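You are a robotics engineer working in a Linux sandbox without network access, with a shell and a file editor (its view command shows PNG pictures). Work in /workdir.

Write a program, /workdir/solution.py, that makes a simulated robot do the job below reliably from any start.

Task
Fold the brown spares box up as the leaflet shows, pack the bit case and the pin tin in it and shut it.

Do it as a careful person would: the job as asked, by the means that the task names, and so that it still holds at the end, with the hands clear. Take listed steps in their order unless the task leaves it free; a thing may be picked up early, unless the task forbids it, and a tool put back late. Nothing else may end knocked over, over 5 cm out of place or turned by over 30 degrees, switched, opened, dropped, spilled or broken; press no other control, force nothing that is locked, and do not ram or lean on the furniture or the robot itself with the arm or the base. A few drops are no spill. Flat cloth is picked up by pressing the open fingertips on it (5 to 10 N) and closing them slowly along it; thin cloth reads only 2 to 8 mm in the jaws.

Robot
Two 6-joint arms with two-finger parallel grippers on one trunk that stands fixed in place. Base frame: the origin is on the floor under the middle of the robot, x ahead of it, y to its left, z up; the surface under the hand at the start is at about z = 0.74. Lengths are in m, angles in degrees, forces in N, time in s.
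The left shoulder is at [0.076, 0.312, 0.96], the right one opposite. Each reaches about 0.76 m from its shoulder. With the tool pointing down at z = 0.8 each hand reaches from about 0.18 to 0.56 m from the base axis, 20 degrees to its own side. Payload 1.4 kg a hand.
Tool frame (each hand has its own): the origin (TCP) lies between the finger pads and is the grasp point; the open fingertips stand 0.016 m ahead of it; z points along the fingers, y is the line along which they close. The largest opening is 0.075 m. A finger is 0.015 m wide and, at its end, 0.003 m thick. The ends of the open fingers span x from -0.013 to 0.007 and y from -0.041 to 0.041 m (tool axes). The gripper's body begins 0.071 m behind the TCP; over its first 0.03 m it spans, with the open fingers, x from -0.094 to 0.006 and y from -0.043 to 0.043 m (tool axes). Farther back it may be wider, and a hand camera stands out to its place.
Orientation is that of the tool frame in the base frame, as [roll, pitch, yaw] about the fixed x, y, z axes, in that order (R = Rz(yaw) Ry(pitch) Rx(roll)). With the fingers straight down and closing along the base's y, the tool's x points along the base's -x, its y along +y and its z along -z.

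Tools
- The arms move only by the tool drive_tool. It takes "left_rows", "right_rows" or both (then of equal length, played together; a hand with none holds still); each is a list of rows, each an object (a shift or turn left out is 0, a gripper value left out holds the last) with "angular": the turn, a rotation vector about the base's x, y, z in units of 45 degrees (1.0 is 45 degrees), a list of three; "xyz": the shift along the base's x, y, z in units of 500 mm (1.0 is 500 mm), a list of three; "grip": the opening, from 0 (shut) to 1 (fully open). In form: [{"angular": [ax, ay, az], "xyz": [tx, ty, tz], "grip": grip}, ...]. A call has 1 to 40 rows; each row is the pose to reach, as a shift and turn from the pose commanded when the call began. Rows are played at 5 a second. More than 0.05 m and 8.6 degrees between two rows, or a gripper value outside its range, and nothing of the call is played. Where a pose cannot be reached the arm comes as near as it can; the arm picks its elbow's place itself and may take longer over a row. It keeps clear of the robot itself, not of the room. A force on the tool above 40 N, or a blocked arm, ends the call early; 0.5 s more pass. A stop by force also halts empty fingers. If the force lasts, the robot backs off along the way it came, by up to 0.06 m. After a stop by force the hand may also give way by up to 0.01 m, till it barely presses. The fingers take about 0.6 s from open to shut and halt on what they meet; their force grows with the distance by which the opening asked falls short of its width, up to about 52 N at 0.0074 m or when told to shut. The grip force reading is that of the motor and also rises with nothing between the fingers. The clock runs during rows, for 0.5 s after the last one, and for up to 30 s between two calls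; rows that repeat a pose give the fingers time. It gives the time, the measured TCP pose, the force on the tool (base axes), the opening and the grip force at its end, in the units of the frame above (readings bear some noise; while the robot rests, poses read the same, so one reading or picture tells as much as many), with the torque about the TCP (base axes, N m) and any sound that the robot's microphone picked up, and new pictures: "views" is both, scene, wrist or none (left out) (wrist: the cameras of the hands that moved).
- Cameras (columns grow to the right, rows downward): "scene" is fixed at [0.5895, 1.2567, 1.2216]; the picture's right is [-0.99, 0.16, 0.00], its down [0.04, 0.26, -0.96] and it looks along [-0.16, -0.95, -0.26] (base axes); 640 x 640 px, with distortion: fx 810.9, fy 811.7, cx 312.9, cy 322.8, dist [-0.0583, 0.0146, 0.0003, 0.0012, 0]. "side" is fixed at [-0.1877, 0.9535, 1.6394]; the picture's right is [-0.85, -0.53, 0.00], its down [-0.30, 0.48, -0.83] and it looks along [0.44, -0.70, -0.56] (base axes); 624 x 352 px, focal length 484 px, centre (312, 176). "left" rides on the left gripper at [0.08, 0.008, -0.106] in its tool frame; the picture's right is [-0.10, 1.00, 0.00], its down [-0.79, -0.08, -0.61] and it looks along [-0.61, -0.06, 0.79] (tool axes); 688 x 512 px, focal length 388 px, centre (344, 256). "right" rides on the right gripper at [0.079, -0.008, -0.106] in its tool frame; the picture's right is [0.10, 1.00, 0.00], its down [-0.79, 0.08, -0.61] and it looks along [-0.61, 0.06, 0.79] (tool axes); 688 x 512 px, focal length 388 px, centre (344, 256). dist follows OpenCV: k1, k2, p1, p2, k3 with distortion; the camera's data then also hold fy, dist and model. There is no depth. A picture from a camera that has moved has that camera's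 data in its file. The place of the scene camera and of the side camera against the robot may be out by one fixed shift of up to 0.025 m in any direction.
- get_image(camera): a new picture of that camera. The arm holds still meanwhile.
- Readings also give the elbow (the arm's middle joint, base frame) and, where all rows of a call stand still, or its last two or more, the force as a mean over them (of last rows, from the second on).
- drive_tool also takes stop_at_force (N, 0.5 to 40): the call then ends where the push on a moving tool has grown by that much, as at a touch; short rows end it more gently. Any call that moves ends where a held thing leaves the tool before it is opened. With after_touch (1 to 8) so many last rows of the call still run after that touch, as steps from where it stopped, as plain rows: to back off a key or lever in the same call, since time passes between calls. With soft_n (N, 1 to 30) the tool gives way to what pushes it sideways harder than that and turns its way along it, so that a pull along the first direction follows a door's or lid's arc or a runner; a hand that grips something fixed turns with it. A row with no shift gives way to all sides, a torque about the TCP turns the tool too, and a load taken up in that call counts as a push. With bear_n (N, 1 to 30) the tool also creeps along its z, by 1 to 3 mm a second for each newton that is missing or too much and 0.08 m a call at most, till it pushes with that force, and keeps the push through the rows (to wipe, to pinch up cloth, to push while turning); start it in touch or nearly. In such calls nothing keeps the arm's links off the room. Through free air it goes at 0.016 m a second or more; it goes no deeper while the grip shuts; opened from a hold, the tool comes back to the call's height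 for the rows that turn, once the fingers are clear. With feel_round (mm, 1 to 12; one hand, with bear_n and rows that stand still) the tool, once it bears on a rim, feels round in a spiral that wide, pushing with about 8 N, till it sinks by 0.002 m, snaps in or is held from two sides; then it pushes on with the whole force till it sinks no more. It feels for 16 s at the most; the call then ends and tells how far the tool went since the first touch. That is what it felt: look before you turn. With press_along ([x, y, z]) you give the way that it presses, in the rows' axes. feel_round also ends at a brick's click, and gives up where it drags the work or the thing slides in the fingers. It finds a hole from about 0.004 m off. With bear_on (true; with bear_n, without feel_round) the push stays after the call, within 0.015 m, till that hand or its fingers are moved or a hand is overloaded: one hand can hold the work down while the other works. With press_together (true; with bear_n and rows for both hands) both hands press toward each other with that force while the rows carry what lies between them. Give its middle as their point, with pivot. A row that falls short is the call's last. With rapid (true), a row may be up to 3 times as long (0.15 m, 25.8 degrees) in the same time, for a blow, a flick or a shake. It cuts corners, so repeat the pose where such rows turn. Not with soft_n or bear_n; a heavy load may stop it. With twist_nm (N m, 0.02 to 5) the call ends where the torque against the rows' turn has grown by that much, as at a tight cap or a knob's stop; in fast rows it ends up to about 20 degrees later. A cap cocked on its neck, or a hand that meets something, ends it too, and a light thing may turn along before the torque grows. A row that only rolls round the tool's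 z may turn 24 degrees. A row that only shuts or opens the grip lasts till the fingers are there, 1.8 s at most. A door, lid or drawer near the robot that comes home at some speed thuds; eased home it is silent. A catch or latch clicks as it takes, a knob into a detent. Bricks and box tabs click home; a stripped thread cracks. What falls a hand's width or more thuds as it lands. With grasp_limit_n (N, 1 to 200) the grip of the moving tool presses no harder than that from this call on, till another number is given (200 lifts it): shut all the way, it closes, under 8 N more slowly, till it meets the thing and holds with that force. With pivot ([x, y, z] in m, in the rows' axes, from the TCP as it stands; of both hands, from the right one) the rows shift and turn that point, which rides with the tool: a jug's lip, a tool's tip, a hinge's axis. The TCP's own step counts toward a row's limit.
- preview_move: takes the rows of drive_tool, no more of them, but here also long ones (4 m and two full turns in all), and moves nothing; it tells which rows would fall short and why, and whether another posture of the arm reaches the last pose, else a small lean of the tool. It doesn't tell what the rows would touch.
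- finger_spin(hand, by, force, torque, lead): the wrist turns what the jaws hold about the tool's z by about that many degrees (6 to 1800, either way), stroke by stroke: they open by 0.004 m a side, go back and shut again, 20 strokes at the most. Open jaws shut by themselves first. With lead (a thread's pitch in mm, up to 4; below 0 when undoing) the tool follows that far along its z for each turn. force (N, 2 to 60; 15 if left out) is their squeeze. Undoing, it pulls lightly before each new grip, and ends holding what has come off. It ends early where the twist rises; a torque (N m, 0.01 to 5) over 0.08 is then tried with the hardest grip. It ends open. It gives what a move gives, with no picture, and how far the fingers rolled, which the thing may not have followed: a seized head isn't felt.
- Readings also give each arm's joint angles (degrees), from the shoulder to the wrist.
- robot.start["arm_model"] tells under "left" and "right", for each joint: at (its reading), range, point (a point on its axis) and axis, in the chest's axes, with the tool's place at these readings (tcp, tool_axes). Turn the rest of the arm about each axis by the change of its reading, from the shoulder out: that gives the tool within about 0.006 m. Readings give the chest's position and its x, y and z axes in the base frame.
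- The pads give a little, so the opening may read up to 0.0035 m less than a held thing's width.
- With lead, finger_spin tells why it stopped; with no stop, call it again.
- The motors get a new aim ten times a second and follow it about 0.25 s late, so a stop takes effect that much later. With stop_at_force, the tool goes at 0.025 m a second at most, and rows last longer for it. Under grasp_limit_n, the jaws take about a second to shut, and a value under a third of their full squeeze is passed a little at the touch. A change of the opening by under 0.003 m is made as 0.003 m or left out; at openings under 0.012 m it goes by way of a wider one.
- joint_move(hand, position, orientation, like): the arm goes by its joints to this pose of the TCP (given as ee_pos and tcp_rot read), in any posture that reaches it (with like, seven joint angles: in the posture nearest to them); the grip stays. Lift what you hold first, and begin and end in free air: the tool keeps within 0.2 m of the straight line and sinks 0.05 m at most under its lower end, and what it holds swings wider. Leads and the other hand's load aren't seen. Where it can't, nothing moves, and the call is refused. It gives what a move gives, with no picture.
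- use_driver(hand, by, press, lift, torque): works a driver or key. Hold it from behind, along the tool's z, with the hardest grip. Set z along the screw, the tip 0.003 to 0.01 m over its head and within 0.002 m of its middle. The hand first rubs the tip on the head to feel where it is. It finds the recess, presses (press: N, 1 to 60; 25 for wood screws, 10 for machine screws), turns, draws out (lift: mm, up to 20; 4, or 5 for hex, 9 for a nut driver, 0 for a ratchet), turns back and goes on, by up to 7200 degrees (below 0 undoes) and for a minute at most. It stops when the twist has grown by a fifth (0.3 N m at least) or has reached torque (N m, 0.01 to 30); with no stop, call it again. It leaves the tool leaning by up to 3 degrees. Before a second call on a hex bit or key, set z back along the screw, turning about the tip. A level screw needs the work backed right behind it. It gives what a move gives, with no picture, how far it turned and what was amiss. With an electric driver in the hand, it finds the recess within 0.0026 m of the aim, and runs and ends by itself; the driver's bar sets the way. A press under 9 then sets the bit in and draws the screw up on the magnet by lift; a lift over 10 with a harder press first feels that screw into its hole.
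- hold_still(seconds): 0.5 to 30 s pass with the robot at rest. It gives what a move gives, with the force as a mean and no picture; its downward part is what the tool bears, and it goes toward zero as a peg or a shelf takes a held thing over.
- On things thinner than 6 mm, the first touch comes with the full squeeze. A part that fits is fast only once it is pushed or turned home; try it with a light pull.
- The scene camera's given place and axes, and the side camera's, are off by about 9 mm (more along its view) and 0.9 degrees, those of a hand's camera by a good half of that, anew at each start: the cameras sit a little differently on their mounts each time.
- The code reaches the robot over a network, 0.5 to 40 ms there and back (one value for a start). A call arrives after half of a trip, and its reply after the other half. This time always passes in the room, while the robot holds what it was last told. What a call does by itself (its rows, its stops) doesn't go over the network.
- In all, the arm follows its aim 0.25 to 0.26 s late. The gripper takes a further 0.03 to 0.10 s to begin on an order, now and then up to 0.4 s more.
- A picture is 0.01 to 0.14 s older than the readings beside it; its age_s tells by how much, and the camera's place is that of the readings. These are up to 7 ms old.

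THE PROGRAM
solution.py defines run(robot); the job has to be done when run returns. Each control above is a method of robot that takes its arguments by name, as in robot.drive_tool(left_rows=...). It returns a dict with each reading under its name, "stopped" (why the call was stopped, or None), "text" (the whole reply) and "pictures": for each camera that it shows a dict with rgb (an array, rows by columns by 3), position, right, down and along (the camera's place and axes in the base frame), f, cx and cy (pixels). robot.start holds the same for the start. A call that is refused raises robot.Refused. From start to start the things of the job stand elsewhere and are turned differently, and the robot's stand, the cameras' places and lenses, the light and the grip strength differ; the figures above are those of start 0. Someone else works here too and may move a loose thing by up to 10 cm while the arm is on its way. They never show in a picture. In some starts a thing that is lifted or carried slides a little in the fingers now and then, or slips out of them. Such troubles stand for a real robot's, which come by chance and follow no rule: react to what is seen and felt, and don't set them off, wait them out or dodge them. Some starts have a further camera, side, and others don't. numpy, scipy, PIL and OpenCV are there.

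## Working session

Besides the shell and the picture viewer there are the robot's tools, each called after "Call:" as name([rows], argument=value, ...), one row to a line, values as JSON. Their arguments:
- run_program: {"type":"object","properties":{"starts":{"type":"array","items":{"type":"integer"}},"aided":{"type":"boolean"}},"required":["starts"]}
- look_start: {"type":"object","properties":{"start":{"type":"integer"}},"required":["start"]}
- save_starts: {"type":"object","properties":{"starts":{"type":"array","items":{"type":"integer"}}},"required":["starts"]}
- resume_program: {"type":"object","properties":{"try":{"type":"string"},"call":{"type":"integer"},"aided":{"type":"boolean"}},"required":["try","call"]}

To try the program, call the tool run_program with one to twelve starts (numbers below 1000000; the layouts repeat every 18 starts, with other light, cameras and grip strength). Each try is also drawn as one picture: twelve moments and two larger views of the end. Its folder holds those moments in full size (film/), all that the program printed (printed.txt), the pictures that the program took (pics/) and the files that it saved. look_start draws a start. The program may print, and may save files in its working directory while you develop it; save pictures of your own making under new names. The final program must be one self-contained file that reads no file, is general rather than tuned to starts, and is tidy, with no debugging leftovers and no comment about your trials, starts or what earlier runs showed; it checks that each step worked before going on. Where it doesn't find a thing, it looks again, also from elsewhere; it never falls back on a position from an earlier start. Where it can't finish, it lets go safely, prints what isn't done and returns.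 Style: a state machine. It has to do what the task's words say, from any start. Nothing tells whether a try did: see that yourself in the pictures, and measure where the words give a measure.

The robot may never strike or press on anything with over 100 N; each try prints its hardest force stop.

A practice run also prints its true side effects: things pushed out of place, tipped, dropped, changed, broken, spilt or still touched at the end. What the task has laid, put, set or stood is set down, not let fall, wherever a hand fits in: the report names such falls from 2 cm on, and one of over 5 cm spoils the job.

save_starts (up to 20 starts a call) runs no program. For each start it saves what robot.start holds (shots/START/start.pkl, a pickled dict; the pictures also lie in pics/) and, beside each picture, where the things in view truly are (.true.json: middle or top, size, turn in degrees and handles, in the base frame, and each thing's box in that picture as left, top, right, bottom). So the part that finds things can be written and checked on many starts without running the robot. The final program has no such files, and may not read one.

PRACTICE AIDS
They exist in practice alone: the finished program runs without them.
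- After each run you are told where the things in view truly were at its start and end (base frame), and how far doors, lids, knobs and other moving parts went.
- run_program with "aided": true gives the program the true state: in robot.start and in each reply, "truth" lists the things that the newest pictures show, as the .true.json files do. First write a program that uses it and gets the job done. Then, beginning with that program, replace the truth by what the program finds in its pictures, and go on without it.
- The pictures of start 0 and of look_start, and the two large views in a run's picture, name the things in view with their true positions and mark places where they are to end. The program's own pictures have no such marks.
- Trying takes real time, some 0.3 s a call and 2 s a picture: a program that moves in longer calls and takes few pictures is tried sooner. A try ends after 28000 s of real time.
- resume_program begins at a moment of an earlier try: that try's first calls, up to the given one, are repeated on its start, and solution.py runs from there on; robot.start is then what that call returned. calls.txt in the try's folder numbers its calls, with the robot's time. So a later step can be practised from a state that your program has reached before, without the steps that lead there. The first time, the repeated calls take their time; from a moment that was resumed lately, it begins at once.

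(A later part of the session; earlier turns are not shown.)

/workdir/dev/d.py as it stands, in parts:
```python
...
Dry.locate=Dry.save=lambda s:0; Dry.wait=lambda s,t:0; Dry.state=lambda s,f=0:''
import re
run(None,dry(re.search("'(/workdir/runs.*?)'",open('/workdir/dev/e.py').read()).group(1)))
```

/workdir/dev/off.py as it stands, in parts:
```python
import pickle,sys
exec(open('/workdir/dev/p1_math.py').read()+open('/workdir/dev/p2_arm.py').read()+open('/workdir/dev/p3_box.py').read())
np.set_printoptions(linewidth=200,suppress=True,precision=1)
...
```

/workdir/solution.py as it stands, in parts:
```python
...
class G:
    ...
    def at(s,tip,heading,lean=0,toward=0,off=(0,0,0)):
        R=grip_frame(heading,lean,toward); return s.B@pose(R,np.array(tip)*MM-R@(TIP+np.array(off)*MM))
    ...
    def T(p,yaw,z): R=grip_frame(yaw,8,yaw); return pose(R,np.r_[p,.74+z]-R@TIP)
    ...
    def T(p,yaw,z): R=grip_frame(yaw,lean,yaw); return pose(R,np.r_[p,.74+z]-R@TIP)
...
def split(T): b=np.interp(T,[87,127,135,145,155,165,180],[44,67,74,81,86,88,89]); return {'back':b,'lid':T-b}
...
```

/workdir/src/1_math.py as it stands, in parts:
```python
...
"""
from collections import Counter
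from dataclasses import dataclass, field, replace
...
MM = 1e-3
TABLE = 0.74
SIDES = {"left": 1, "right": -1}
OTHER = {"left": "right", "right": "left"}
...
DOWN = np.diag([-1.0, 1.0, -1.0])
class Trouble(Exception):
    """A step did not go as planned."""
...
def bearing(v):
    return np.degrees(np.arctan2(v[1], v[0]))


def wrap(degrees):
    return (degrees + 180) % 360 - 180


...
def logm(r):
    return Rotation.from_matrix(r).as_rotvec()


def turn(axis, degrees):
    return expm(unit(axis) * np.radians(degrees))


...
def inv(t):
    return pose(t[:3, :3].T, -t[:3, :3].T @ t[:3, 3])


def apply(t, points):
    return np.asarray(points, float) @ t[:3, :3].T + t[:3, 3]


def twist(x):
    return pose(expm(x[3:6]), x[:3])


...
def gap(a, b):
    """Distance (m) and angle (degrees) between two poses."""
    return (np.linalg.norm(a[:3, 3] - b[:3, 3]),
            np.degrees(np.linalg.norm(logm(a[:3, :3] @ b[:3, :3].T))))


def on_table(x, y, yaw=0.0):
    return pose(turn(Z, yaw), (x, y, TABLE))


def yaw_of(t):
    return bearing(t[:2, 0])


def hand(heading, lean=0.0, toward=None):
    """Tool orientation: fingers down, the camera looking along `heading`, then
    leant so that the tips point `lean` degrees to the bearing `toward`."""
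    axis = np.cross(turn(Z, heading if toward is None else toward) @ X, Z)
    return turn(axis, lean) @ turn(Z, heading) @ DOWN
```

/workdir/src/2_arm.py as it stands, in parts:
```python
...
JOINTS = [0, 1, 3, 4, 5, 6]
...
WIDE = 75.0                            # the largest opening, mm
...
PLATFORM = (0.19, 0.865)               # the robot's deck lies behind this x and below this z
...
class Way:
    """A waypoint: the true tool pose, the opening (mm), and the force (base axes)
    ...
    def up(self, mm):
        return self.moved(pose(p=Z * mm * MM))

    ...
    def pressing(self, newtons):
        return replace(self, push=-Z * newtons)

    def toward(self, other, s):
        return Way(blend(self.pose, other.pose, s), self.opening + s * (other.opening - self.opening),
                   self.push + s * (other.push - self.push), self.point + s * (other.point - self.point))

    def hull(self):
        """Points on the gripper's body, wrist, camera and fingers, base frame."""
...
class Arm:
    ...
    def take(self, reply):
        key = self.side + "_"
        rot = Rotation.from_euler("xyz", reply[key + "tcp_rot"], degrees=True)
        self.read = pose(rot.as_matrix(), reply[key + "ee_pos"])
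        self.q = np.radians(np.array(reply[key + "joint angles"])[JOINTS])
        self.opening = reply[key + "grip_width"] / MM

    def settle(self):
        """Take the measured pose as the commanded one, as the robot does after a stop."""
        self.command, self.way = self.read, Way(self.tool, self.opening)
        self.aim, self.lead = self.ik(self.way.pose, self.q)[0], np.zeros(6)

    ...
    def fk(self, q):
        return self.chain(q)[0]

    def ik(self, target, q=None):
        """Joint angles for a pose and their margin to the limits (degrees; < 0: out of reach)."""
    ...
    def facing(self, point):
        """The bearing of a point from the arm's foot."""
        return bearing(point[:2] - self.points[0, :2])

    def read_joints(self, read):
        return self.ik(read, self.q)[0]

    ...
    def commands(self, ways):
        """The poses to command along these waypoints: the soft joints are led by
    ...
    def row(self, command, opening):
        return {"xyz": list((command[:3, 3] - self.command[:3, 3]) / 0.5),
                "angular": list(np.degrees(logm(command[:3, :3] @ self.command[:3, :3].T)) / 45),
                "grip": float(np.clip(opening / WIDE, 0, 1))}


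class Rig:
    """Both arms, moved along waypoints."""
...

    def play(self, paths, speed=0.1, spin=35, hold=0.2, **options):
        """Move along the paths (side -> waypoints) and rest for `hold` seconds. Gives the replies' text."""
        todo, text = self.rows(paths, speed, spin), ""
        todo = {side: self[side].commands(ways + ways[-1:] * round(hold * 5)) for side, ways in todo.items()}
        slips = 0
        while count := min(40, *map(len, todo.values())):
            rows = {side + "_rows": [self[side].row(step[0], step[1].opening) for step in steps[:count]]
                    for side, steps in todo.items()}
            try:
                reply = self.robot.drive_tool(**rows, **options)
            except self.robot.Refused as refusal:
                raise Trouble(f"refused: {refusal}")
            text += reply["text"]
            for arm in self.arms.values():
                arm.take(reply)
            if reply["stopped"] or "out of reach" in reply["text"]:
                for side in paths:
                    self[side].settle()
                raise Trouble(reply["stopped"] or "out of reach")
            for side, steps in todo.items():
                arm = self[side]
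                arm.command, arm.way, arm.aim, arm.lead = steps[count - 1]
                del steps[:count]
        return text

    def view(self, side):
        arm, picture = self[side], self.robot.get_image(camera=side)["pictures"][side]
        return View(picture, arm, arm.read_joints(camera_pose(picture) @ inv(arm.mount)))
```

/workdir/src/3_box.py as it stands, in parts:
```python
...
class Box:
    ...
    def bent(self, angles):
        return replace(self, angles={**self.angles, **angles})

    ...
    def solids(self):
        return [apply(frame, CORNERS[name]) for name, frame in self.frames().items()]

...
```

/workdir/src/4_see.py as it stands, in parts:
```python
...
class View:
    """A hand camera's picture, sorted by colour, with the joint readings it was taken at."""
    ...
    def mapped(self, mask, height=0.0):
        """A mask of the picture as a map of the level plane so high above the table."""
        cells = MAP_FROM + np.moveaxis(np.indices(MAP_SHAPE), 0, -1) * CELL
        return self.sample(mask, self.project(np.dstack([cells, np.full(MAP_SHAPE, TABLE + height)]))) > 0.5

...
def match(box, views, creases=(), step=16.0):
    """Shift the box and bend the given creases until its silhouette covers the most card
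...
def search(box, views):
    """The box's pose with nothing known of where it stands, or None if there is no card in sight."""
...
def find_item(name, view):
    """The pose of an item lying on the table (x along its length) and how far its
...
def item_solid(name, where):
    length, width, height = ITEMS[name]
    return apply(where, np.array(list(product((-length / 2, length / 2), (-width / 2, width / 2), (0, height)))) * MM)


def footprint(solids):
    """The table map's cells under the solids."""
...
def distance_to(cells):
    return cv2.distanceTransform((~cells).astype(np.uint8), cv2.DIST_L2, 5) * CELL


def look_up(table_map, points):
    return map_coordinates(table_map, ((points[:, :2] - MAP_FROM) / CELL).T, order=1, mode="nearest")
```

```bash
cd /workdir/src && python3 - <<'EOF'
s=open('2_arm.py').read()
a=s.index('    def play(self'); b=s.index('    def view(self')
s=s[:a]+'''    def play(self, paths, speed=0.1, spin=35, hold=0.2, **options):
        """Move along the paths (side -> waypoints) and rest for `hold` seconds. Gives the replies' text."""
        todo, text = self.rows(paths, speed, spin), ""
        todo = {side: self[side].commands(ways + ways[-1:] * round(hold * 5)) for side, ways in todo.items()}
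        while count := min(40, *map(len, todo.values())):
            rows = {side + "_rows": [self[side].row(step[0], step[1].opening) for step in steps[:count]]
                    for side, steps in todo.items()}
            reply = self.call(self.robot.drive_tool, **rows, **options)
            text += reply["text"]
            lost = re.search(r"row (\\d+).*held thing left", reply["stopped"] or "")
            if not lost and (reply["stopped"] or "out of reach" in reply["text"]):
                raise Trouble(reply["stopped"] or "out of reach")
            # Card also leaves the jaws by design, so the move goes on and its caller reads the opening.
            count = min(count, int(lost.group(1))) if lost else count
            for side, steps in todo.items():
                arm = self[side]
                arm.command, arm.way, arm.aim, arm.lead = steps[count - 1]
                if lost:
                    arm.command = arm.read
                del steps[:count]
        return text

    def call(self, control, **arguments):
        try:
            reply = control(**arguments)
        except self.robot.Refused as refusal:
            raise Trouble(f"refused: {refusal}")
        for arm in self.arms.values():
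            arm.take(reply)
        return reply

    def relax(self):
        """Command both hands to where they are, so that neither pushes and both commands are known."""
        for side, arm in self.arms.items():
            read, angles = arm.read, Rotation.from_matrix(arm.read[:3, :3]).as_euler("xyz", degrees=True)
            self.call(self.robot.joint_move, hand=side, position=list(read[:3, 3]), orientation=list(angles),
                      like=arm.joints)
            arm.settle()
            arm.command = read

'''+s[b:]
s=s.replace('''        self.q = np.radians(np.array(reply[key + "joint angles"])[JOINTS])
''','''        self.joints = list(reply[key + "joint angles"])
        self.q = np.radians(np.array(self.joints)[JOINTS])
''').replace('''        """Take the measured pose as the commanded one, as the robot does after a stop."""''','''        """Take the measured pose as the commanded one."""''')
open('2_arm.py','w').write(s)
s=open('1_math.py').read().replace('from collections import Counter','import re\nfrom collections import Counter'); open('1_math.py','w').write(s)
EOF
cat > 5_base.py <<'EOF'
# ---------------------------------------------------------------- keeping track

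HEAD_ROOM = 1.03   # nothing on the table is higher than this


def parked(side):
    return Way(pose(hand(0, 15), (0.22, SIDES[side] * 0.40, 0.98)))


def viewpoint(target, heading, out, height, roll=0.0):
    """The hand's waypoint for a picture of `target` from `out` short of it and `height` above it."""
    rot = hand(heading, bearing((height, out)) - 26) @ turn(Z, roll)
    eye = np.r_[target[:2], TABLE + height] - turn(Z, heading) @ X * out
    return Way(pose(rot, eye - rot @ (0.08, 0, -0.106)), WIDE)


def between(ways, spacing=0.025):
    """The waypoints with others put in between them."""
    dense = ways[:1]
    for a, b in zip(ways, ways[1:]):
        distance, angle = gap(a.pose, b.pose)
        count = int(max(distance / spacing, angle / 15)) + 1
        dense += [a.toward(b, (i + 1) / count) for i in range(count)]
    return dense


class Bench:
    """The robot at its table: what it knows of the room, the box and the items, and how it finds out."""

    def __init__(self, robot):
        self.rig, self.box, self.items = Rig(robot), None, {}
        self.play = self.rig.play
        x, y = MAP_FROM[:, None, None] + np.indices(MAP_SHAPE) * CELL
        self.room = distance_to((x > 0.65) | (x > 0.29) & (y < -0.19))
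        self.calibrated = False

    def fits(self, side, ways, avoid=None):
        """Whether the hand can follow these waypoints clear of the deck, the room and the points to avoid."""
        q = None
        for way in between(ways):
            points = way.hull()
            low = points[points[:, 2] < HEAD_ROOM]
            if (((low[:, 0] < PLATFORM[0]) & (low[:, 2] < PLATFORM[1])).any()
                    or (look_up(self.room, low) < 0.008).any()
                    or avoid is not None and avoid.query(points)[0].min() < 0.007):
                return False
            q, margin = self.rig[side].ik(way.pose, q)
            if margin < 3:
                return False
        return True

    def risen(self, side, mm=0):
        """The hand's waypoint, free of any push, so much higher."""
        return self.rig[side].way.pressing(0).up(mm)

    def lift(self, *sides, by=70):
        self.play({side: [self.risen(side), self.risen(side, 10), self.risen(side, by)] for side in sides}, 0.12)

    def travel(self, ways):
        """Take the hands to these waypoints by way of free air."""
        paths = {}
        for side, way in ways.items():
            now = self.risen(side)
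            paths[side] = [now.up(max(0, (min(TABLE + 0.15, way.pose[2, 3]) - now.pose[2, 3]) / MM)), way]
        self.play(paths, 0.22, 42, 0.4)

    def park(self, *sides):
        self.travel({side: parked(side) for side in sides})

    def survey(self):
        """Pictures of the whole table."""
        views = []
        for y, heading in ((0.30, 0), (0.13, 0)):
            self.travel({side: Way(pose(hand(-e * heading, 8), (0.30 - 0.15 * (y - 0.13) * (e < 0), e * y, 1.03)), WIDE)
                         for side, e in SIDES.items()})
            views += [self.rig.view(side) for side in SIDES]
        return views

    def blank_views(self, side, box):
        """Pictures of the flat blank from postures that between them move every joint,
        each with the blank's pose as it sees it."""
        arm, rng, sights = self.rig[side], np.random.default_rng(0), []
        for roll in (0, -40, -75, -100, -20, 35, 70, 100, 30):
            for _ in range(120):
                target = apply(box.pose, (rng.uniform(-0.02, 0.08), 0, 0))
                rot = (turn(Z, arm.facing(target)) @ turn(Y, -rng.uniform(0, 32)) @ turn(X, rng.uniform(-25, 25))
                       @ turn(Z, arm.sign * roll * rng.uniform(0.8, 1)) @ DOWN)
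                eye = target - rot @ (-0.38, 0, 0.92) * rng.uniform(0.21, 0.31)
                way = Way(pose(rot, eye - rot @ (0.08, 0, -0.106)), WIDE)
                x, y, z = way.pose[:3, 3]
                if z > TABLE + 0.07 and arm.sign * y > -0.12 and x > 0.22 and self.fits(side, [arm.way, way][::-1]):
                    self.play({side: [way]}, 0.22, 42, 0.4)
                    view = self.rig.view(side)
                    found, borders, share = refine(match(box, [view])[0], [view], free=range(6),
                                                   reaches=(24, 14, 8, 5, 3, 3))
                    if borders > 100 and share > 0.85:
                        sights.append((view, inv(view.eye) @ found.pose))
                    break
        return sights

    def calibrate(self):
        """Find the blank, and the joint offsets and camera mounts that make all pictures of it agree."""
        box = search(Box(np.eye(4)), self.survey())
        if box is None:
            raise Trouble("no blank in sight")
        sights = []
        for side in SIDES:
            self.park(OTHER[side])
            sights += self.blank_views(side, box)
        if min(sum(view.arm is self.rig[side] for view, _ in sights) for side in SIDES) < 5:
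            raise Trouble("too few good pictures of the blank")

        def adopt(x):
            for arm, errors in zip(self.rig.arms.values(), x[3:].reshape(2, 12)):
                arm.mount_error, arm.offsets = errors[:6], errors[6:]
            return box.pose @ twist((x[0], x[1], 0, 0, 0, x[2]))

        def residuals(x):
            blank_pose, misses = adopt(x), []
            for view, seen in sights:
                miss = seen @ inv(blank_pose) @ view.arm.eye(view.q)
                turned = logm(miss[:3, :3])
                misses += [(miss[:3, 3] + np.cross(turned, (0, 0, 0.15))) / 0.0005, turned / np.radians(0.15)]
            spread = np.r_[0.05, 0.05, 0.1, np.tile([0.004] * 3 + [0.007] * 3 + [0.01] * 3 + [0.035] * 3, 2)]
            return np.r_[np.concatenate(misses), x / spread]

        fit = least_squares(residuals, np.zeros(27), x_scale=0.01, loss="soft_l1", f_scale=2, max_nfev=12)
        agreed = fit.fun[:6 * len(sights)].std() < 2.2
        self.box = box.at(adopt(fit.x * agreed))
        for arm in self.rig.arms.values():
            arm.way = replace(arm.way, pose=arm.fk(arm.read_joints(arm.command) + arm.offsets))
        if not agreed:
            raise Trouble("the pictures of the blank disagree")
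        for view, _ in sights:
            view.eye = view.arm.eye(view.q)
        self.map_room([view for view, _ in sights] + self.survey())
        self.calibrated = True

    def map_room(self, views):
        """Note the items, and take as free only what shows bare table, the blank or an item."""
        for name in ITEMS:
            self.note_item(name, views)
        loose = self.box.solids() + [item_solid(name, where) for name, where in self.items.items()]
        free = np.any([view.mapped(view.table) for view in views], 0) | (distance_to(footprint(loose)) < 0.012)
        free[:round((0.28 - MAP_FROM[0]) / CELL)] = True
        self.room = distance_to(cv2.morphologyEx((~free).astype(np.uint8), cv2.MORPH_OPEN, np.ones((9, 9))) > 0)

    def note_item(self, name, views):
        """Note the item's pose from the picture that shows it best. Gives the misfit there (mm)."""
        found = [item for item in (find_item(name, view) for view in views) if item]
        where, misfit = min(found, key=lambda item: item[1], default=(None, np.inf))
        if misfit < 30:
            self.items[name] = where
        return misfit

    def lookouts(self, side):
        """The waypoints from which this hand can look at the box, the best first."""
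        target = apply(self.box.pose, (0.015, 0, 0))
        ways = (viewpoint(target, -SIDES[side] * heading, out, height)
                for heading, out, height in ((78, 0.215, 0.27), (55, 0.2, 0.3), (95, 0.2, 0.31), (35, 0.17, 0.31)))
        return (way for way in ways if self.fits(side, [way]))

    def look(self, expected=None, sides=SIDES):
        """Find the box again, and how far the creases are bent that were to come to the expected angles."""
        expected, views = expected or {}, []
        lookouts = {side: self.lookouts(side) for side in sides}
        for attempt in range(3):
            ways = {side: way for side in sides if (way := next(lookouts[side], None))}
            if ways:
                self.travel(ways)
            views = [self.rig.view(side) for side in ways] + views if ways else self.survey()
            guesses = [self.box.bent(expected), self.box] if expected else [self.box]
            if attempt:
                guesses += [found for guess in guesses if (found := search(guess, views))]
            box = max((match(guess, views, expected) for guess in guesses), key=lambda found: found[1])[0]
            box, borders, share = refine(box, views, expected)
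            if borders > 60 * len(sides) and share > 0.7:
                self.box = box
                for name in ITEMS:
                    self.glimpse(name, views)
                return views
        raise Trouble("the box is not to be seen")

    def glimpse(self, name, views):
        """Note the item's pose if one of the pictures shows all of it."""
        known = dict(self.items)
        if self.note_item(name, views) > 8:
            self.items = known


EOF
cat > /workdir/dev/w.py <<'EOF'

# ======== dev wrapper
import pickle, os, time
np.set_printoptions(linewidth=200,suppress=True,precision=1)
class Spy:
    NAMES={'front':'front wall','top':'wall top','inner':'inner wall','back':'back wall','flap':'lid flap','left wing':'left lid wing','right wing':'right lid wing'}
    def __init__(s,robot): s.r=robot; s.n=0; s.truth={}; s.start=robot.start; s.Refused=robot.Refused; s.t=0; s.off=None; s.seen={}; s.tr(robot.start)
    def tr(s,o):
        s.t=o.get('t',s.t)
        for t in o.get('truth') or []: s.truth[t['name'].replace('brown spares box','B')]=t
    def __getattr__(s,k):
        f=getattr(s.r,k)
        def g(**a):
            o=f(**a); s.n+=1; s.tr(o); s.last=o
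            if k=='drive_tool':
                extra=[l for l in o['text'].split('\n') if not l.startswith(('t:','left_','right_','chest','head p','left joints allow','right joints allow','stops so far','stopped in'))]
                if extra or o['stopped']: print(f'  #{s.n} >>',o['stopped'],extra)
            return o
        return g
    def ang(s,n): return s.truth.get('B '+s.NAMES.get(n,n),{}).get('now',0)
    def pose(s,n='B'):
        b=s.truth[n]; T=on_table(*b['centre'][:2],b['yaw']+90*(n=='B'))
        return T if s.off is None else s.off@T
    def changes(s):
        o=' '.join(''.join(w[0] for w in k[2:].split())+'=%.0f'%t['now'] for k,t in sorted(s.truth.items()) if 'now' in t and abs(t['now']-s.seen.get(k,0))>=1.5)
        s.seen.update({k:t['now'] for k,t in s.truth.items() if 'now' in t and abs(t['now']-s.seen.get(k,0))>=1.5}); return o
    def boxerr(s,B):
        if 'B' not in s.truth: return ''
        d=inv(B)@s.pose(); return 'box[%.0f %.0f %.0f]'%(*(d[:2,3]*1000),yaw_of(d))+(' t%s'%s.truth['B']['tilt'] if s.truth['B']['tilt'] else '')
def short(n): return ''.join(w[0] for w in n.split()) if ' ' in n else n
def spy_on(job,spy):
    rig=job.rig; play0=Rig.play; keep=[]
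    def play(paths,*a,**k):
        try: return play0(rig,paths,*a,**k)
        finally:
            if job.box is not None and job.calibrated:
                o=[]
                for h in paths:
                    A=rig[h]; T=inv(job.box.pose)@A.tool
                    if T[2,3]<.17 and (VERBOSE or A.way.push.any()): o.append(f"{h[0]} {apply(T,A.way.point)*1000} F{np.round(job.box.pose[:3,:3].T@spy.last[h+'_force']).astype(int)} w{A.opening:.1f}")
                c=spy.changes()
                if o or c: print(f'  #{spy.n}',*o,c,spy.boxerr(job.box.pose))
    job.play=rig.play=play
    def view(side):
        v=Rig.view(rig,side); p=spy.last['pictures'][side]
        pickle.dump(dict(pic={k:p[k] for k in('rgb','f','cx','cy')},eye=v.eye,q=v.q,side=side,truth=spy.truth,off=spy.off,box=job.box and (job.box.pose,job.box.angles)),open(f'view{spy.n:03d}.pkl','wb')); return v
    rig.view=view
    def look(expected=None,*a,**k):
        r=type(job).look(job,expected,*a,**k); b=job.box
        print(f'  #{spy.n} t={spy.t:.0f} saw {b.pose[:2,3]*1000} {yaw_of(b.pose):.1f}',spy.boxerr(b.pose),' '.join(f'{short(n)}={b[n]:.0f}/{spy.ang(n):.0f}' for n in expected or ()),spy.changes()); return r
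    job.look=look
def save(job,spy):
    d={k:v for k,v in job.__dict__.items() if k not in('rig','play','look','box')}
    arms={h:{**a.__dict__,'way':a.way.__dict__} for h,a in job.rig.arms.items()}
    pickle.dump(dict(d=d,arms=arms,box=job.box and job.box.__dict__,spy={k:getattr(spy,k) for k in('n','truth','off','seen')}),open(f'state{spy.n}.pkl','wb'))
def load(job,spy,f):
    S=pickle.load(open(f,'rb')); job.__dict__.update(S['d']); job.box=Box(**S['box']); spy.__dict__.update(S['spy'])
    for h,a in S['arms'].items(): job.rig[h].__dict__.update(a); job.rig[h].way=Way(**a['way'])
EOF
cat > /workdir/dev/t1.py <<'EOF'
VERBOSE=True
_refine=refine
def refine(*a,**k):
    r=_refine(*a,**k); print('   refine',r[1],round(r[2],2)); return r
_ls=least_squares
def least_squares(*a,**k):
    r=_ls(*a,**k); n=len(r.fun)-27; print('cal rms',r.fun[:n].std().round(2),n//6,np.degrees(r.x[9:15]),np.degrees(r.x[21:])); return r
def run(robot):
    spy=Spy(robot); job=Bench(spy); spy_on(job,spy); t0=time.time()
    r0=job.rig['left'].read; job.rig.relax(); print('relax',gap(r0,job.rig['left'].read))
    job.calibrate(); spy.off=job.box.pose@inv(spy.pose()); print(spy.boxerr(job.box.pose),(job.box.pose-inv(spy.off)@job.box.pose)[:2,3]*1000,yaw_of(spy.off))
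    for n in ITEMS: print(n,n in job.items and (inv(spy.pose(n))@job.items[n])[:2,3]*1000,n in job.items and yaw_of(inv(spy.pose(n))@job.items[n]))
    job.look(); save(job,spy); print('time',spy.t,time.time()-t0,time.process_time())
EOF
cat > /workdir/dev/mk.sh <<'EOF'
cd /workdir; cat src/[1-9]_*.py "$@" > solution.py
EOF
cd /workdir; sh dev/mk.sh dev/w.py dev/t1.py; python3 - <<'EOF'
import pickle,json,glob,time
exec(open('/workdir/solution.py').read())
for s in range(18):
    st=pickle.load(open(f'shots/{s}/start.pkl','rb')); T={}
    for f in glob.glob(f'shots/{s}/pics/*.true.json'):
        for t in json.load(open(f))['things']: T[t['name']]=t
    class R: start=st
    j=Bench(R); V=[View(st['pictures'][h],a,a.q) for h,a in j.rig.arms.items()]
    t0=time.time(); b=search(Box(np.eye(4)),V); tb=T['brown spares box']
    print(s,[np.round(a.read[:3,3],2).tolist() for a in j.rig.arms.values()],b and ((b.pose[:2,3]-tb['centre'][:2])*1000,round(wrap(yaw_of(b.pose)-tb['yaw']-90))),round(time.time()-t0,1))
EOF
```

```text
0 [[0.33, 0.53, 0.95], [0.33, -0.53, 0.95]] (array([ 326.8, -566.3]), -67) 0.2
1 [[0.35, 0.49, 0.95], [0.32, -0.23, 1.01]] (array([-15.4,   4. ]), 1) 0.2
2 [[0.28, 0.43, 1.01], [0.28, -0.18, 1.01]] (array([ 342.4, -437.2]), -102) 0.2
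3 [[0.26, 0.59, 0.95], [0.33, -0.07, 0.95]] (array([ 333.1, -425.7]), -4) 0.2
4 [[0.26, 0.08, 1.01], [0.31, -0.54, 0.95]] (array([ -1. , -17.2]), 0) 0.2
5 [[0.33, 0.53, 0.95], [0.26, -0.46, 0.99]] (array([ 233.1, -429.6]), -121) 0.2
6 [[0.25, 0.48, 1.01], [0.3, -0.14, 1.02]] (array([-12. ,   2.8]), -1) 0.3
7 [[0.31, 0.24, 1.0], [0.26, -0.08, 1.01]] (array([ 9. , 36.6]), -2) 0.2
8 [[0.33, 0.07, 0.95], [0.33, -0.22, 0.95]] (array([-89.1, -25.8]), 170) 0.2
9 [[0.27, 0.45, 0.95], [0.35, -0.19, 0.95]] (array([ 4.1, -1.1]), -3) 0.2
10 [[0.26, 0.07, 0.98], [0.34, -0.2, 0.95]] (array([ -1.6, -19.4]), 1) 0.2
11 [[0.34, 0.2, 0.95], [0.27, -0.46, 0.95]] (array([-9.9,  6.7]), -4) 0.3
12 [[0.36, 0.28, 0.95], [0.37, -0.46, 0.95]] (array([-8.6,  5.5]), 1) 0.2
13 [[0.29, 0.26, 0.95], [0.27, -0.02, 0.95]] (array([-10.5,  17.7]), 1) 0.2
14 [[0.3, 0.56, 0.95], [0.28, -0.44, 1.02]] (array([ 350.7, -113.8]), 170) 0.2
15 [[0.34, 0.2, 0.95], [0.36, -0.48, 0.95]] (array([ 150.4, -583.1]), 98) 0.3
16 [[0.27, 0.45, 0.98], [0.31, -0.13, 0.95]] (array([-13. , -10.2]), 1) 0.2
17 [[0.31, 0.13, 0.95], [0.27, -0.45, 0.97]] (array([ 1.6, -4.7]), 0) 0.2
```

```bash
cd /workdir; ls; ls src dev; wc -l src/* dev/*.py; cat dev/mk.sh
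```

```text
dev
pics
runs
shots
solution.py
src
start0
dev:
__pycache__
b.sh
calfit.py
collect.py
d.py
dry.py
e.py
flat.py
kin.py
lib0.py
mk.sh
mont.py
off.py
p1_math.py
p2_arm.py
p3_box.py
steps.py
t1.py
top.py
w.py
x_rig.py
z.py

src:
1_math.py
2_arm.py
3_box.py
4_see.py
5_base.py
  123 src/1_math.py
  228 src/2_arm.py
  118 src/3_box.py
  194 src/4_see.py
  190 src/5_base.py
   44 dev/calfit.py
   34 dev/collect.py
    4 dev/d.py
   31 dev/dry.py
    7 dev/e.py
   53 dev/flat.py
   39 dev/kin.py
   28 dev/lib0.py
   14 dev/mont.py
    5 dev/off.py
   99 dev/p1_math.py
  100 dev/p2_arm.py
   47 dev/p3_box.py
  228 dev/steps.py
   13 dev/t1.py
   31 dev/top.py
   58 dev/w.py
  125 dev/x_rig.py
    5 dev/z.py
 1818 total
cd /workdir; cat src/[1-9]_*.py "$@" > solution.py
```

```bash
cd /workdir; cat src/1_math.py src/2_arm.py
```

```text
"""Fold the spares box, pack the bit case and the pin tin in it and shut it.

The hand cameras are calibrated on the flat blank and then follow a hinged model
of the box. The job is a state machine: every state has a test on what was last
seen and felt, and the first state whose test fails is the one to run.
"""
import re
from collections import Counter
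from dataclasses import dataclass, field, replace
from itertools import product

import cv2
import numpy as np
from scipy.ndimage import map_coordinates
from scipy.optimize import least_squares
from scipy.spatial import cKDTree
from scipy.spatial.transform import Rotation

MM = 1e-3
TABLE = 0.74
SIDES = {"left": 1, "right": -1}
OTHER = {"left": "right", "right": "left"}
X, Y, Z = np.eye(3)
DOWN = np.diag([-1.0, 1.0, -1.0])


class Trouble(Exception):
    """A step did not go as planned."""


# ---------------------------------------------------------------- geometry

def unit(v):
    v = np.asarray(v, float)
    return v / np.linalg.norm(v)


def sin(degrees):
    return np.sin(np.radians(degrees))


def cos(degrees):
    return np.cos(np.radians(degrees))


def bearing(v):
    return np.degrees(np.arctan2(v[1], v[0]))


def wrap(degrees):
    return (degrees + 180) % 360 - 180


def expm(v):
    """Rotation matrix of a rotation vector."""
    return cv2.Rodrigues(np.array(v, float))[0]


def logm(r):
    return Rotation.from_matrix(r).as_rotvec()


def turn(axis, degrees):
    return expm(unit(axis) * np.radians(degrees))


def squared(m):
    u, _, v = np.linalg.svd(m)
    return u @ v


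def pose(r=None, p=(0, 0, 0)):
    t = np.eye(4)
    if r is not None:
        t[:3, :3] = r
    t[:3, 3] = p
    return t


def inv(t):
    return pose(t[:3, :3].T, -t[:3, :3].T @ t[:3, 3])


def apply(t, points):
    return np.asarray(points, float) @ t[:3, :3].T + t[:3, 3]


def twist(x):
    return pose(expm(x[3:6]), x[:3])


def about(point, axis, degrees):
    """The motion that turns space about a line."""
    r = turn(axis, degrees)
    return pose(r, point - r @ point)


def blend(a, b, s):
    r = expm(s * logm(b[:3, :3] @ a[:3, :3].T)) @ a[:3, :3]
    return pose(r, a[:3, 3] + s * (b[:3, 3] - a[:3, 3]))


def gap(a, b):
    """Distance (m) and angle (degrees) between two poses."""
    return (np.linalg.norm(a[:3, 3] - b[:3, 3]),
            np.degrees(np.linalg.norm(logm(a[:3, :3] @ b[:3, :3].T))))


def on_table(x, y, yaw=0.0):
    return pose(turn(Z, yaw), (x, y, TABLE))


def yaw_of(t):
    return bearing(t[:2, 0])


def hand(heading, lean=0.0, toward=None):
    """Tool orientation: fingers down, the camera looking along `heading`, then
    leant so that the tips point `lean` degrees to the bearing `toward`."""
    axis = np.cross(turn(Z, heading if toward is None else toward) @ X, Z)
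    return turn(axis, lean) @ turn(Z, heading) @ DOWN


# ---------------------------------------------------------------- arms

JOINTS = [0, 1, 3, 4, 5, 6]
JOINT_STIFFNESS = np.array([80.0, 80.0, 80.0, 10.0, 10.0, 10.0])  # N m / rad
JOINT_PLAY = 0.004                     # rad by which friction makes a joint trail
WIDE = 75.0                            # the largest opening, mm
TIP = np.array([-0.002, 0.0, 0.016])   # between the fingertips, tool frame
PLATFORM = (0.19, 0.865)               # the robot's deck lies behind this x and below this z


@dataclass(frozen=True)
class Way:
    """A waypoint: the true tool pose, the opening (mm), and the force (base axes)
    that the tool is to exert at `point` (tool frame)."""
    pose: np.ndarray
    opening: float = 0.0
    push: np.ndarray = field(default_factory=lambda: np.zeros(3))
    point: np.ndarray = field(default_factory=TIP.copy)

    def moved(self, motion):
        return replace(self, pose=motion @ self.pose)

    def up(self, mm):
        return self.moved(pose(p=Z * mm * MM))

    def back(self, mm):
        return replace(self, pose=self.pose @ pose(p=-Z * mm * MM))

    def opened(self, mm):
        return replace(self, opening=mm)

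    def pressing(self, newtons):
        return replace(self, push=-Z * newtons)

    def toward(self, other, s):
        return Way(blend(self.pose, other.pose, s), self.opening + s * (other.opening - self.opening),
                   self.push + s * (other.push - self.push), self.point + s * (other.point - self.point))

    def hull(self):
        """Points on the gripper's body, wrist, camera and fingers, base frame."""
        points = list(product(np.linspace(-94, 6, 7), np.linspace(-43, 43, 6), (-71, -101)))
        points += [(32 * cos(a), 32 * sin(a), z) for a in range(0, 360, 45) for z in (-120, -150, -180, -210)]
        points += product((65, 95), (-15, 15), (-121, -91))
        for back in np.linspace(0, 87, 8):
            thick = 3 + min(0.38 * back, 25)
            points += [(x, e * (self.opening / 2 + y), 16 - back) for e in (1, -1) for y in (0, thick)
                       for x in np.linspace(-8 - min(0.7 * back, 45), 5, 3)]
        return apply(self.pose, np.array(points) * MM)


def touch(frame, spot, rot, opening=0.0, push=(0, 0, 0), at=(0, 0, 0)):
    """The waypoint that brings the point `at` (mm from between the fingertips, tool axes)
    to `spot` (mm). Spot, orientation and push are given in `frame`."""
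    point = TIP + np.array(at) * MM
    return Way(frame @ pose(rot, np.array(spot) * MM - rot @ point), opening, frame[:3, :3] @ push, point)


def camera_pose(picture):
    axes = np.array([picture["right"], picture["down"], picture["along"]]).T
    return pose(squared(axes), picture["position"])


class Arm:
    """One arm: its kinematics, its calibration and what it was last told.
    `read` poses are those of the motors, `true` poses are calibrated."""

    def __init__(self, start, side):
        self.side, self.sign = side, SIDES[side]
        model, chest = start["arm_model"][side], np.array(start["chest position"])
        self.q0 = np.radians(np.array(model["at"])[JOINTS])
        self.limits = np.radians(np.array(model["range"])[JOINTS])
        self.points = np.array(model["point"])[JOINTS] + chest
        self.axes = np.array([unit(a) for a in np.array(model["axis"])[JOINTS]])
        self.tool0 = pose(squared(np.array(model["tool_axes"]).T), model["tcp"] + chest)
        self.offsets, self.mount_error = np.zeros(6), np.zeros(6)
        self.take(start)
        self.mount = inv(self.read) @ camera_pose(start["pictures"][side])
        self.settle()

    def take(self, reply):
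        key = self.side + "_"
        rot = Rotation.from_euler("xyz", reply[key + "tcp_rot"], degrees=True)
        self.read = pose(rot.as_matrix(), reply[key + "ee_pos"])
        self.joints = list(reply[key + "joint angles"])
        self.q = np.radians(np.array(self.joints)[JOINTS])
        self.opening = reply[key + "grip_width"] / MM

    def settle(self):
        """Take the measured pose as the commanded one."""
        self.command, self.way = self.read, Way(self.tool, self.opening)
        self.aim, self.lead = self.ik(self.way.pose, self.q)[0], np.zeros(6)

    def chain(self, q):
        """Tool pose, joint axes and joint points for joint angles q."""
        r, p, axes, points = np.eye(3), np.zeros(3), [], []
        for axis, point, angle in zip(self.axes, self.points, q - self.q0):
            axes.append(r @ axis)
            points.append(r @ point + p)
            step = expm(axis * angle)
            p = p + r @ (point - step @ point)
            r = r @ step
        return pose(r, p) @ self.tool0, np.array(axes), np.array(points)

    def fk(self, q):
        return self.chain(q)[0]

    def ik(self, target, q=None):
        """Joint angles for a pose and their margin to the limits (degrees; < 0: out of reach)."""
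        if q is None:
            q = [-self.sign * np.radians(self.facing(target[:3, 3])), 0.6, 1.0, 1.0, 1.57, 0.0]
        q, weight = np.array(q, float), np.array([1, 1, 1, 0.2, 0.2, 0.2])
        for _ in range(25):
            t, axes, points = self.chain(q)
            error = np.r_[target[:3, 3] - t[:3, 3], logm(target[:3, :3] @ t[:3, :3].T)]
            if np.abs(error).max() < 2e-5:
                q[5] = np.radians(wrap(np.degrees(q[5])))
                read = q - self.offsets
                return q, np.degrees(min((read - self.limits[:, 0]).min(), (self.limits[:, 1] - read).min()))
            jac = np.vstack([np.cross(axes, t[:3, 3] - points).T, axes.T]) * weight[:, None]
            step = np.linalg.solve(jac.T @ jac + 1e-6 * np.eye(6), jac.T @ (error * weight))
            q += step * min(1, 0.5 / np.abs(step).max())
        return q, -90.0

    def facing(self, point):
        """The bearing of a point from the arm's foot."""
        return bearing(point[:2] - self.points[0, :2])

    def read_joints(self, read):
        return self.ik(read, self.q)[0]

    @property
    def tool(self):
        return self.fk(self.read_joints(self.read) + self.offsets)

    def eye(self, q):
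        """The true camera pose at the joint readings q."""
        return self.fk(q + self.offsets) @ self.mount @ twist(self.mount_error)

    def commands(self, ways):
        """The poses to command along these waypoints: the soft joints are led by
        their play and wound up by the torque that the push takes."""
        poses, aim, lead = [], self.aim, self.lead
        for way in ways:
            q, margin = self.ik(way.pose, aim)
            if margin < -3:
                raise Trouble(f"the {self.side} hand cannot reach")
            lead, aim = np.clip(lead + 2 * (q - aim), -JOINT_PLAY, JOINT_PLAY), q
            t, axes, points = self.chain(q)
            torque = (np.cross(apply(t, way.point) - points, way.push) * axes).sum(1)
            poses.append((self.fk(q + lead - self.offsets + torque / JOINT_STIFFNESS), way, aim, lead))
        return poses

    def row(self, command, opening):
        return {"xyz": list((command[:3, 3] - self.command[:3, 3]) / 0.5),
                "angular": list(np.degrees(logm(command[:3, :3] @ self.command[:3, :3].T)) / 45),
                "grip": float(np.clip(opening / WIDE, 0, 1))}


class Rig:
    """Both arms, moved along waypoints."""

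    def __init__(self, robot):
        self.robot = robot
        self.arms = {side: Arm(robot.start, side) for side in SIDES}

    def __getitem__(self, side):
        return self.arms[side]

    def rows(self, paths, speed, spin):
        """Waypoints at 5 a second; hands pass their n-th waypoints together."""
        now, rows = {side: self[side].way for side in paths}, {side: [] for side in paths}
        for i in range(max(map(len, paths.values()))):
            then, seconds = {side: path[min(i, len(path) - 1)] for side, path in paths.items()}, 0.2
            for a, b in zip(now.values(), then.values()):
                distance, angle = gap(a.pose, b.pose)
                seconds = max(seconds, distance / speed, angle / spin, abs(a.opening - b.opening) / 125,
                              np.linalg.norm(a.push - b.push) / 12.5)
            count = int(np.ceil(seconds * 5 - 1e-6))
            for side in paths:
                rows[side] += [now[side].toward(then[side], (j + 1) / count) for j in range(count)]
            now = then
        return rows

    def play(self, paths, speed=0.1, spin=35, hold=0.2, **options):
        """Move along the paths (side -> waypoints) and rest for `hold` seconds. Gives the replies' text."""
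        todo, text = self.rows(paths, speed, spin), ""
        todo = {side: self[side].commands(ways + ways[-1:] * round(hold * 5)) for side, ways in todo.items()}
        while count := min(40, *map(len, todo.values())):
            rows = {side + "_rows": [self[side].row(step[0], step[1].opening) for step in steps[:count]]
                    for side, steps in todo.items()}
            reply = self.call(self.robot.drive_tool, **rows, **options)
            text += reply["text"]
            lost = re.search(r"row (\d+).*held thing left", reply["stopped"] or "")
            if not lost and (reply["stopped"] or "out of reach" in reply["text"]):
                raise Trouble(reply["stopped"] or "out of reach")
            # Card also leaves the jaws by design, so the move goes on and its caller reads the opening.
            count = min(count, int(lost.group(1))) if lost else count
            for side, steps in todo.items():
                arm = self[side]
                arm.command, arm.way, arm.aim, arm.lead = steps[count - 1]
                if lost:
                    arm.command = arm.read
                del steps[:count]
        return text

    def call(self, control, **arguments):
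        try:
            reply = control(**arguments)
        except self.robot.Refused as refusal:
            raise Trouble(f"refused: {refusal}")
        for arm in self.arms.values():
            arm.take(reply)
        return reply

    def relax(self):
        """Command both hands to where they are, so that neither pushes and both commands are known."""
        for side, arm in self.arms.items():
            read, angles = arm.read, Rotation.from_matrix(arm.read[:3, :3]).as_euler("xyz", degrees=True)
            self.call(self.robot.joint_move, hand=side, position=list(read[:3, 3]), orientation=list(angles),
                      like=arm.joints)
            arm.settle()
            arm.command = read

    def view(self, side):
        arm, picture = self[side], self.robot.get_image(camera=side)["pictures"][side]
        return View(picture, arm, arm.read_joints(camera_pose(picture) @ inv(arm.mount)))
```

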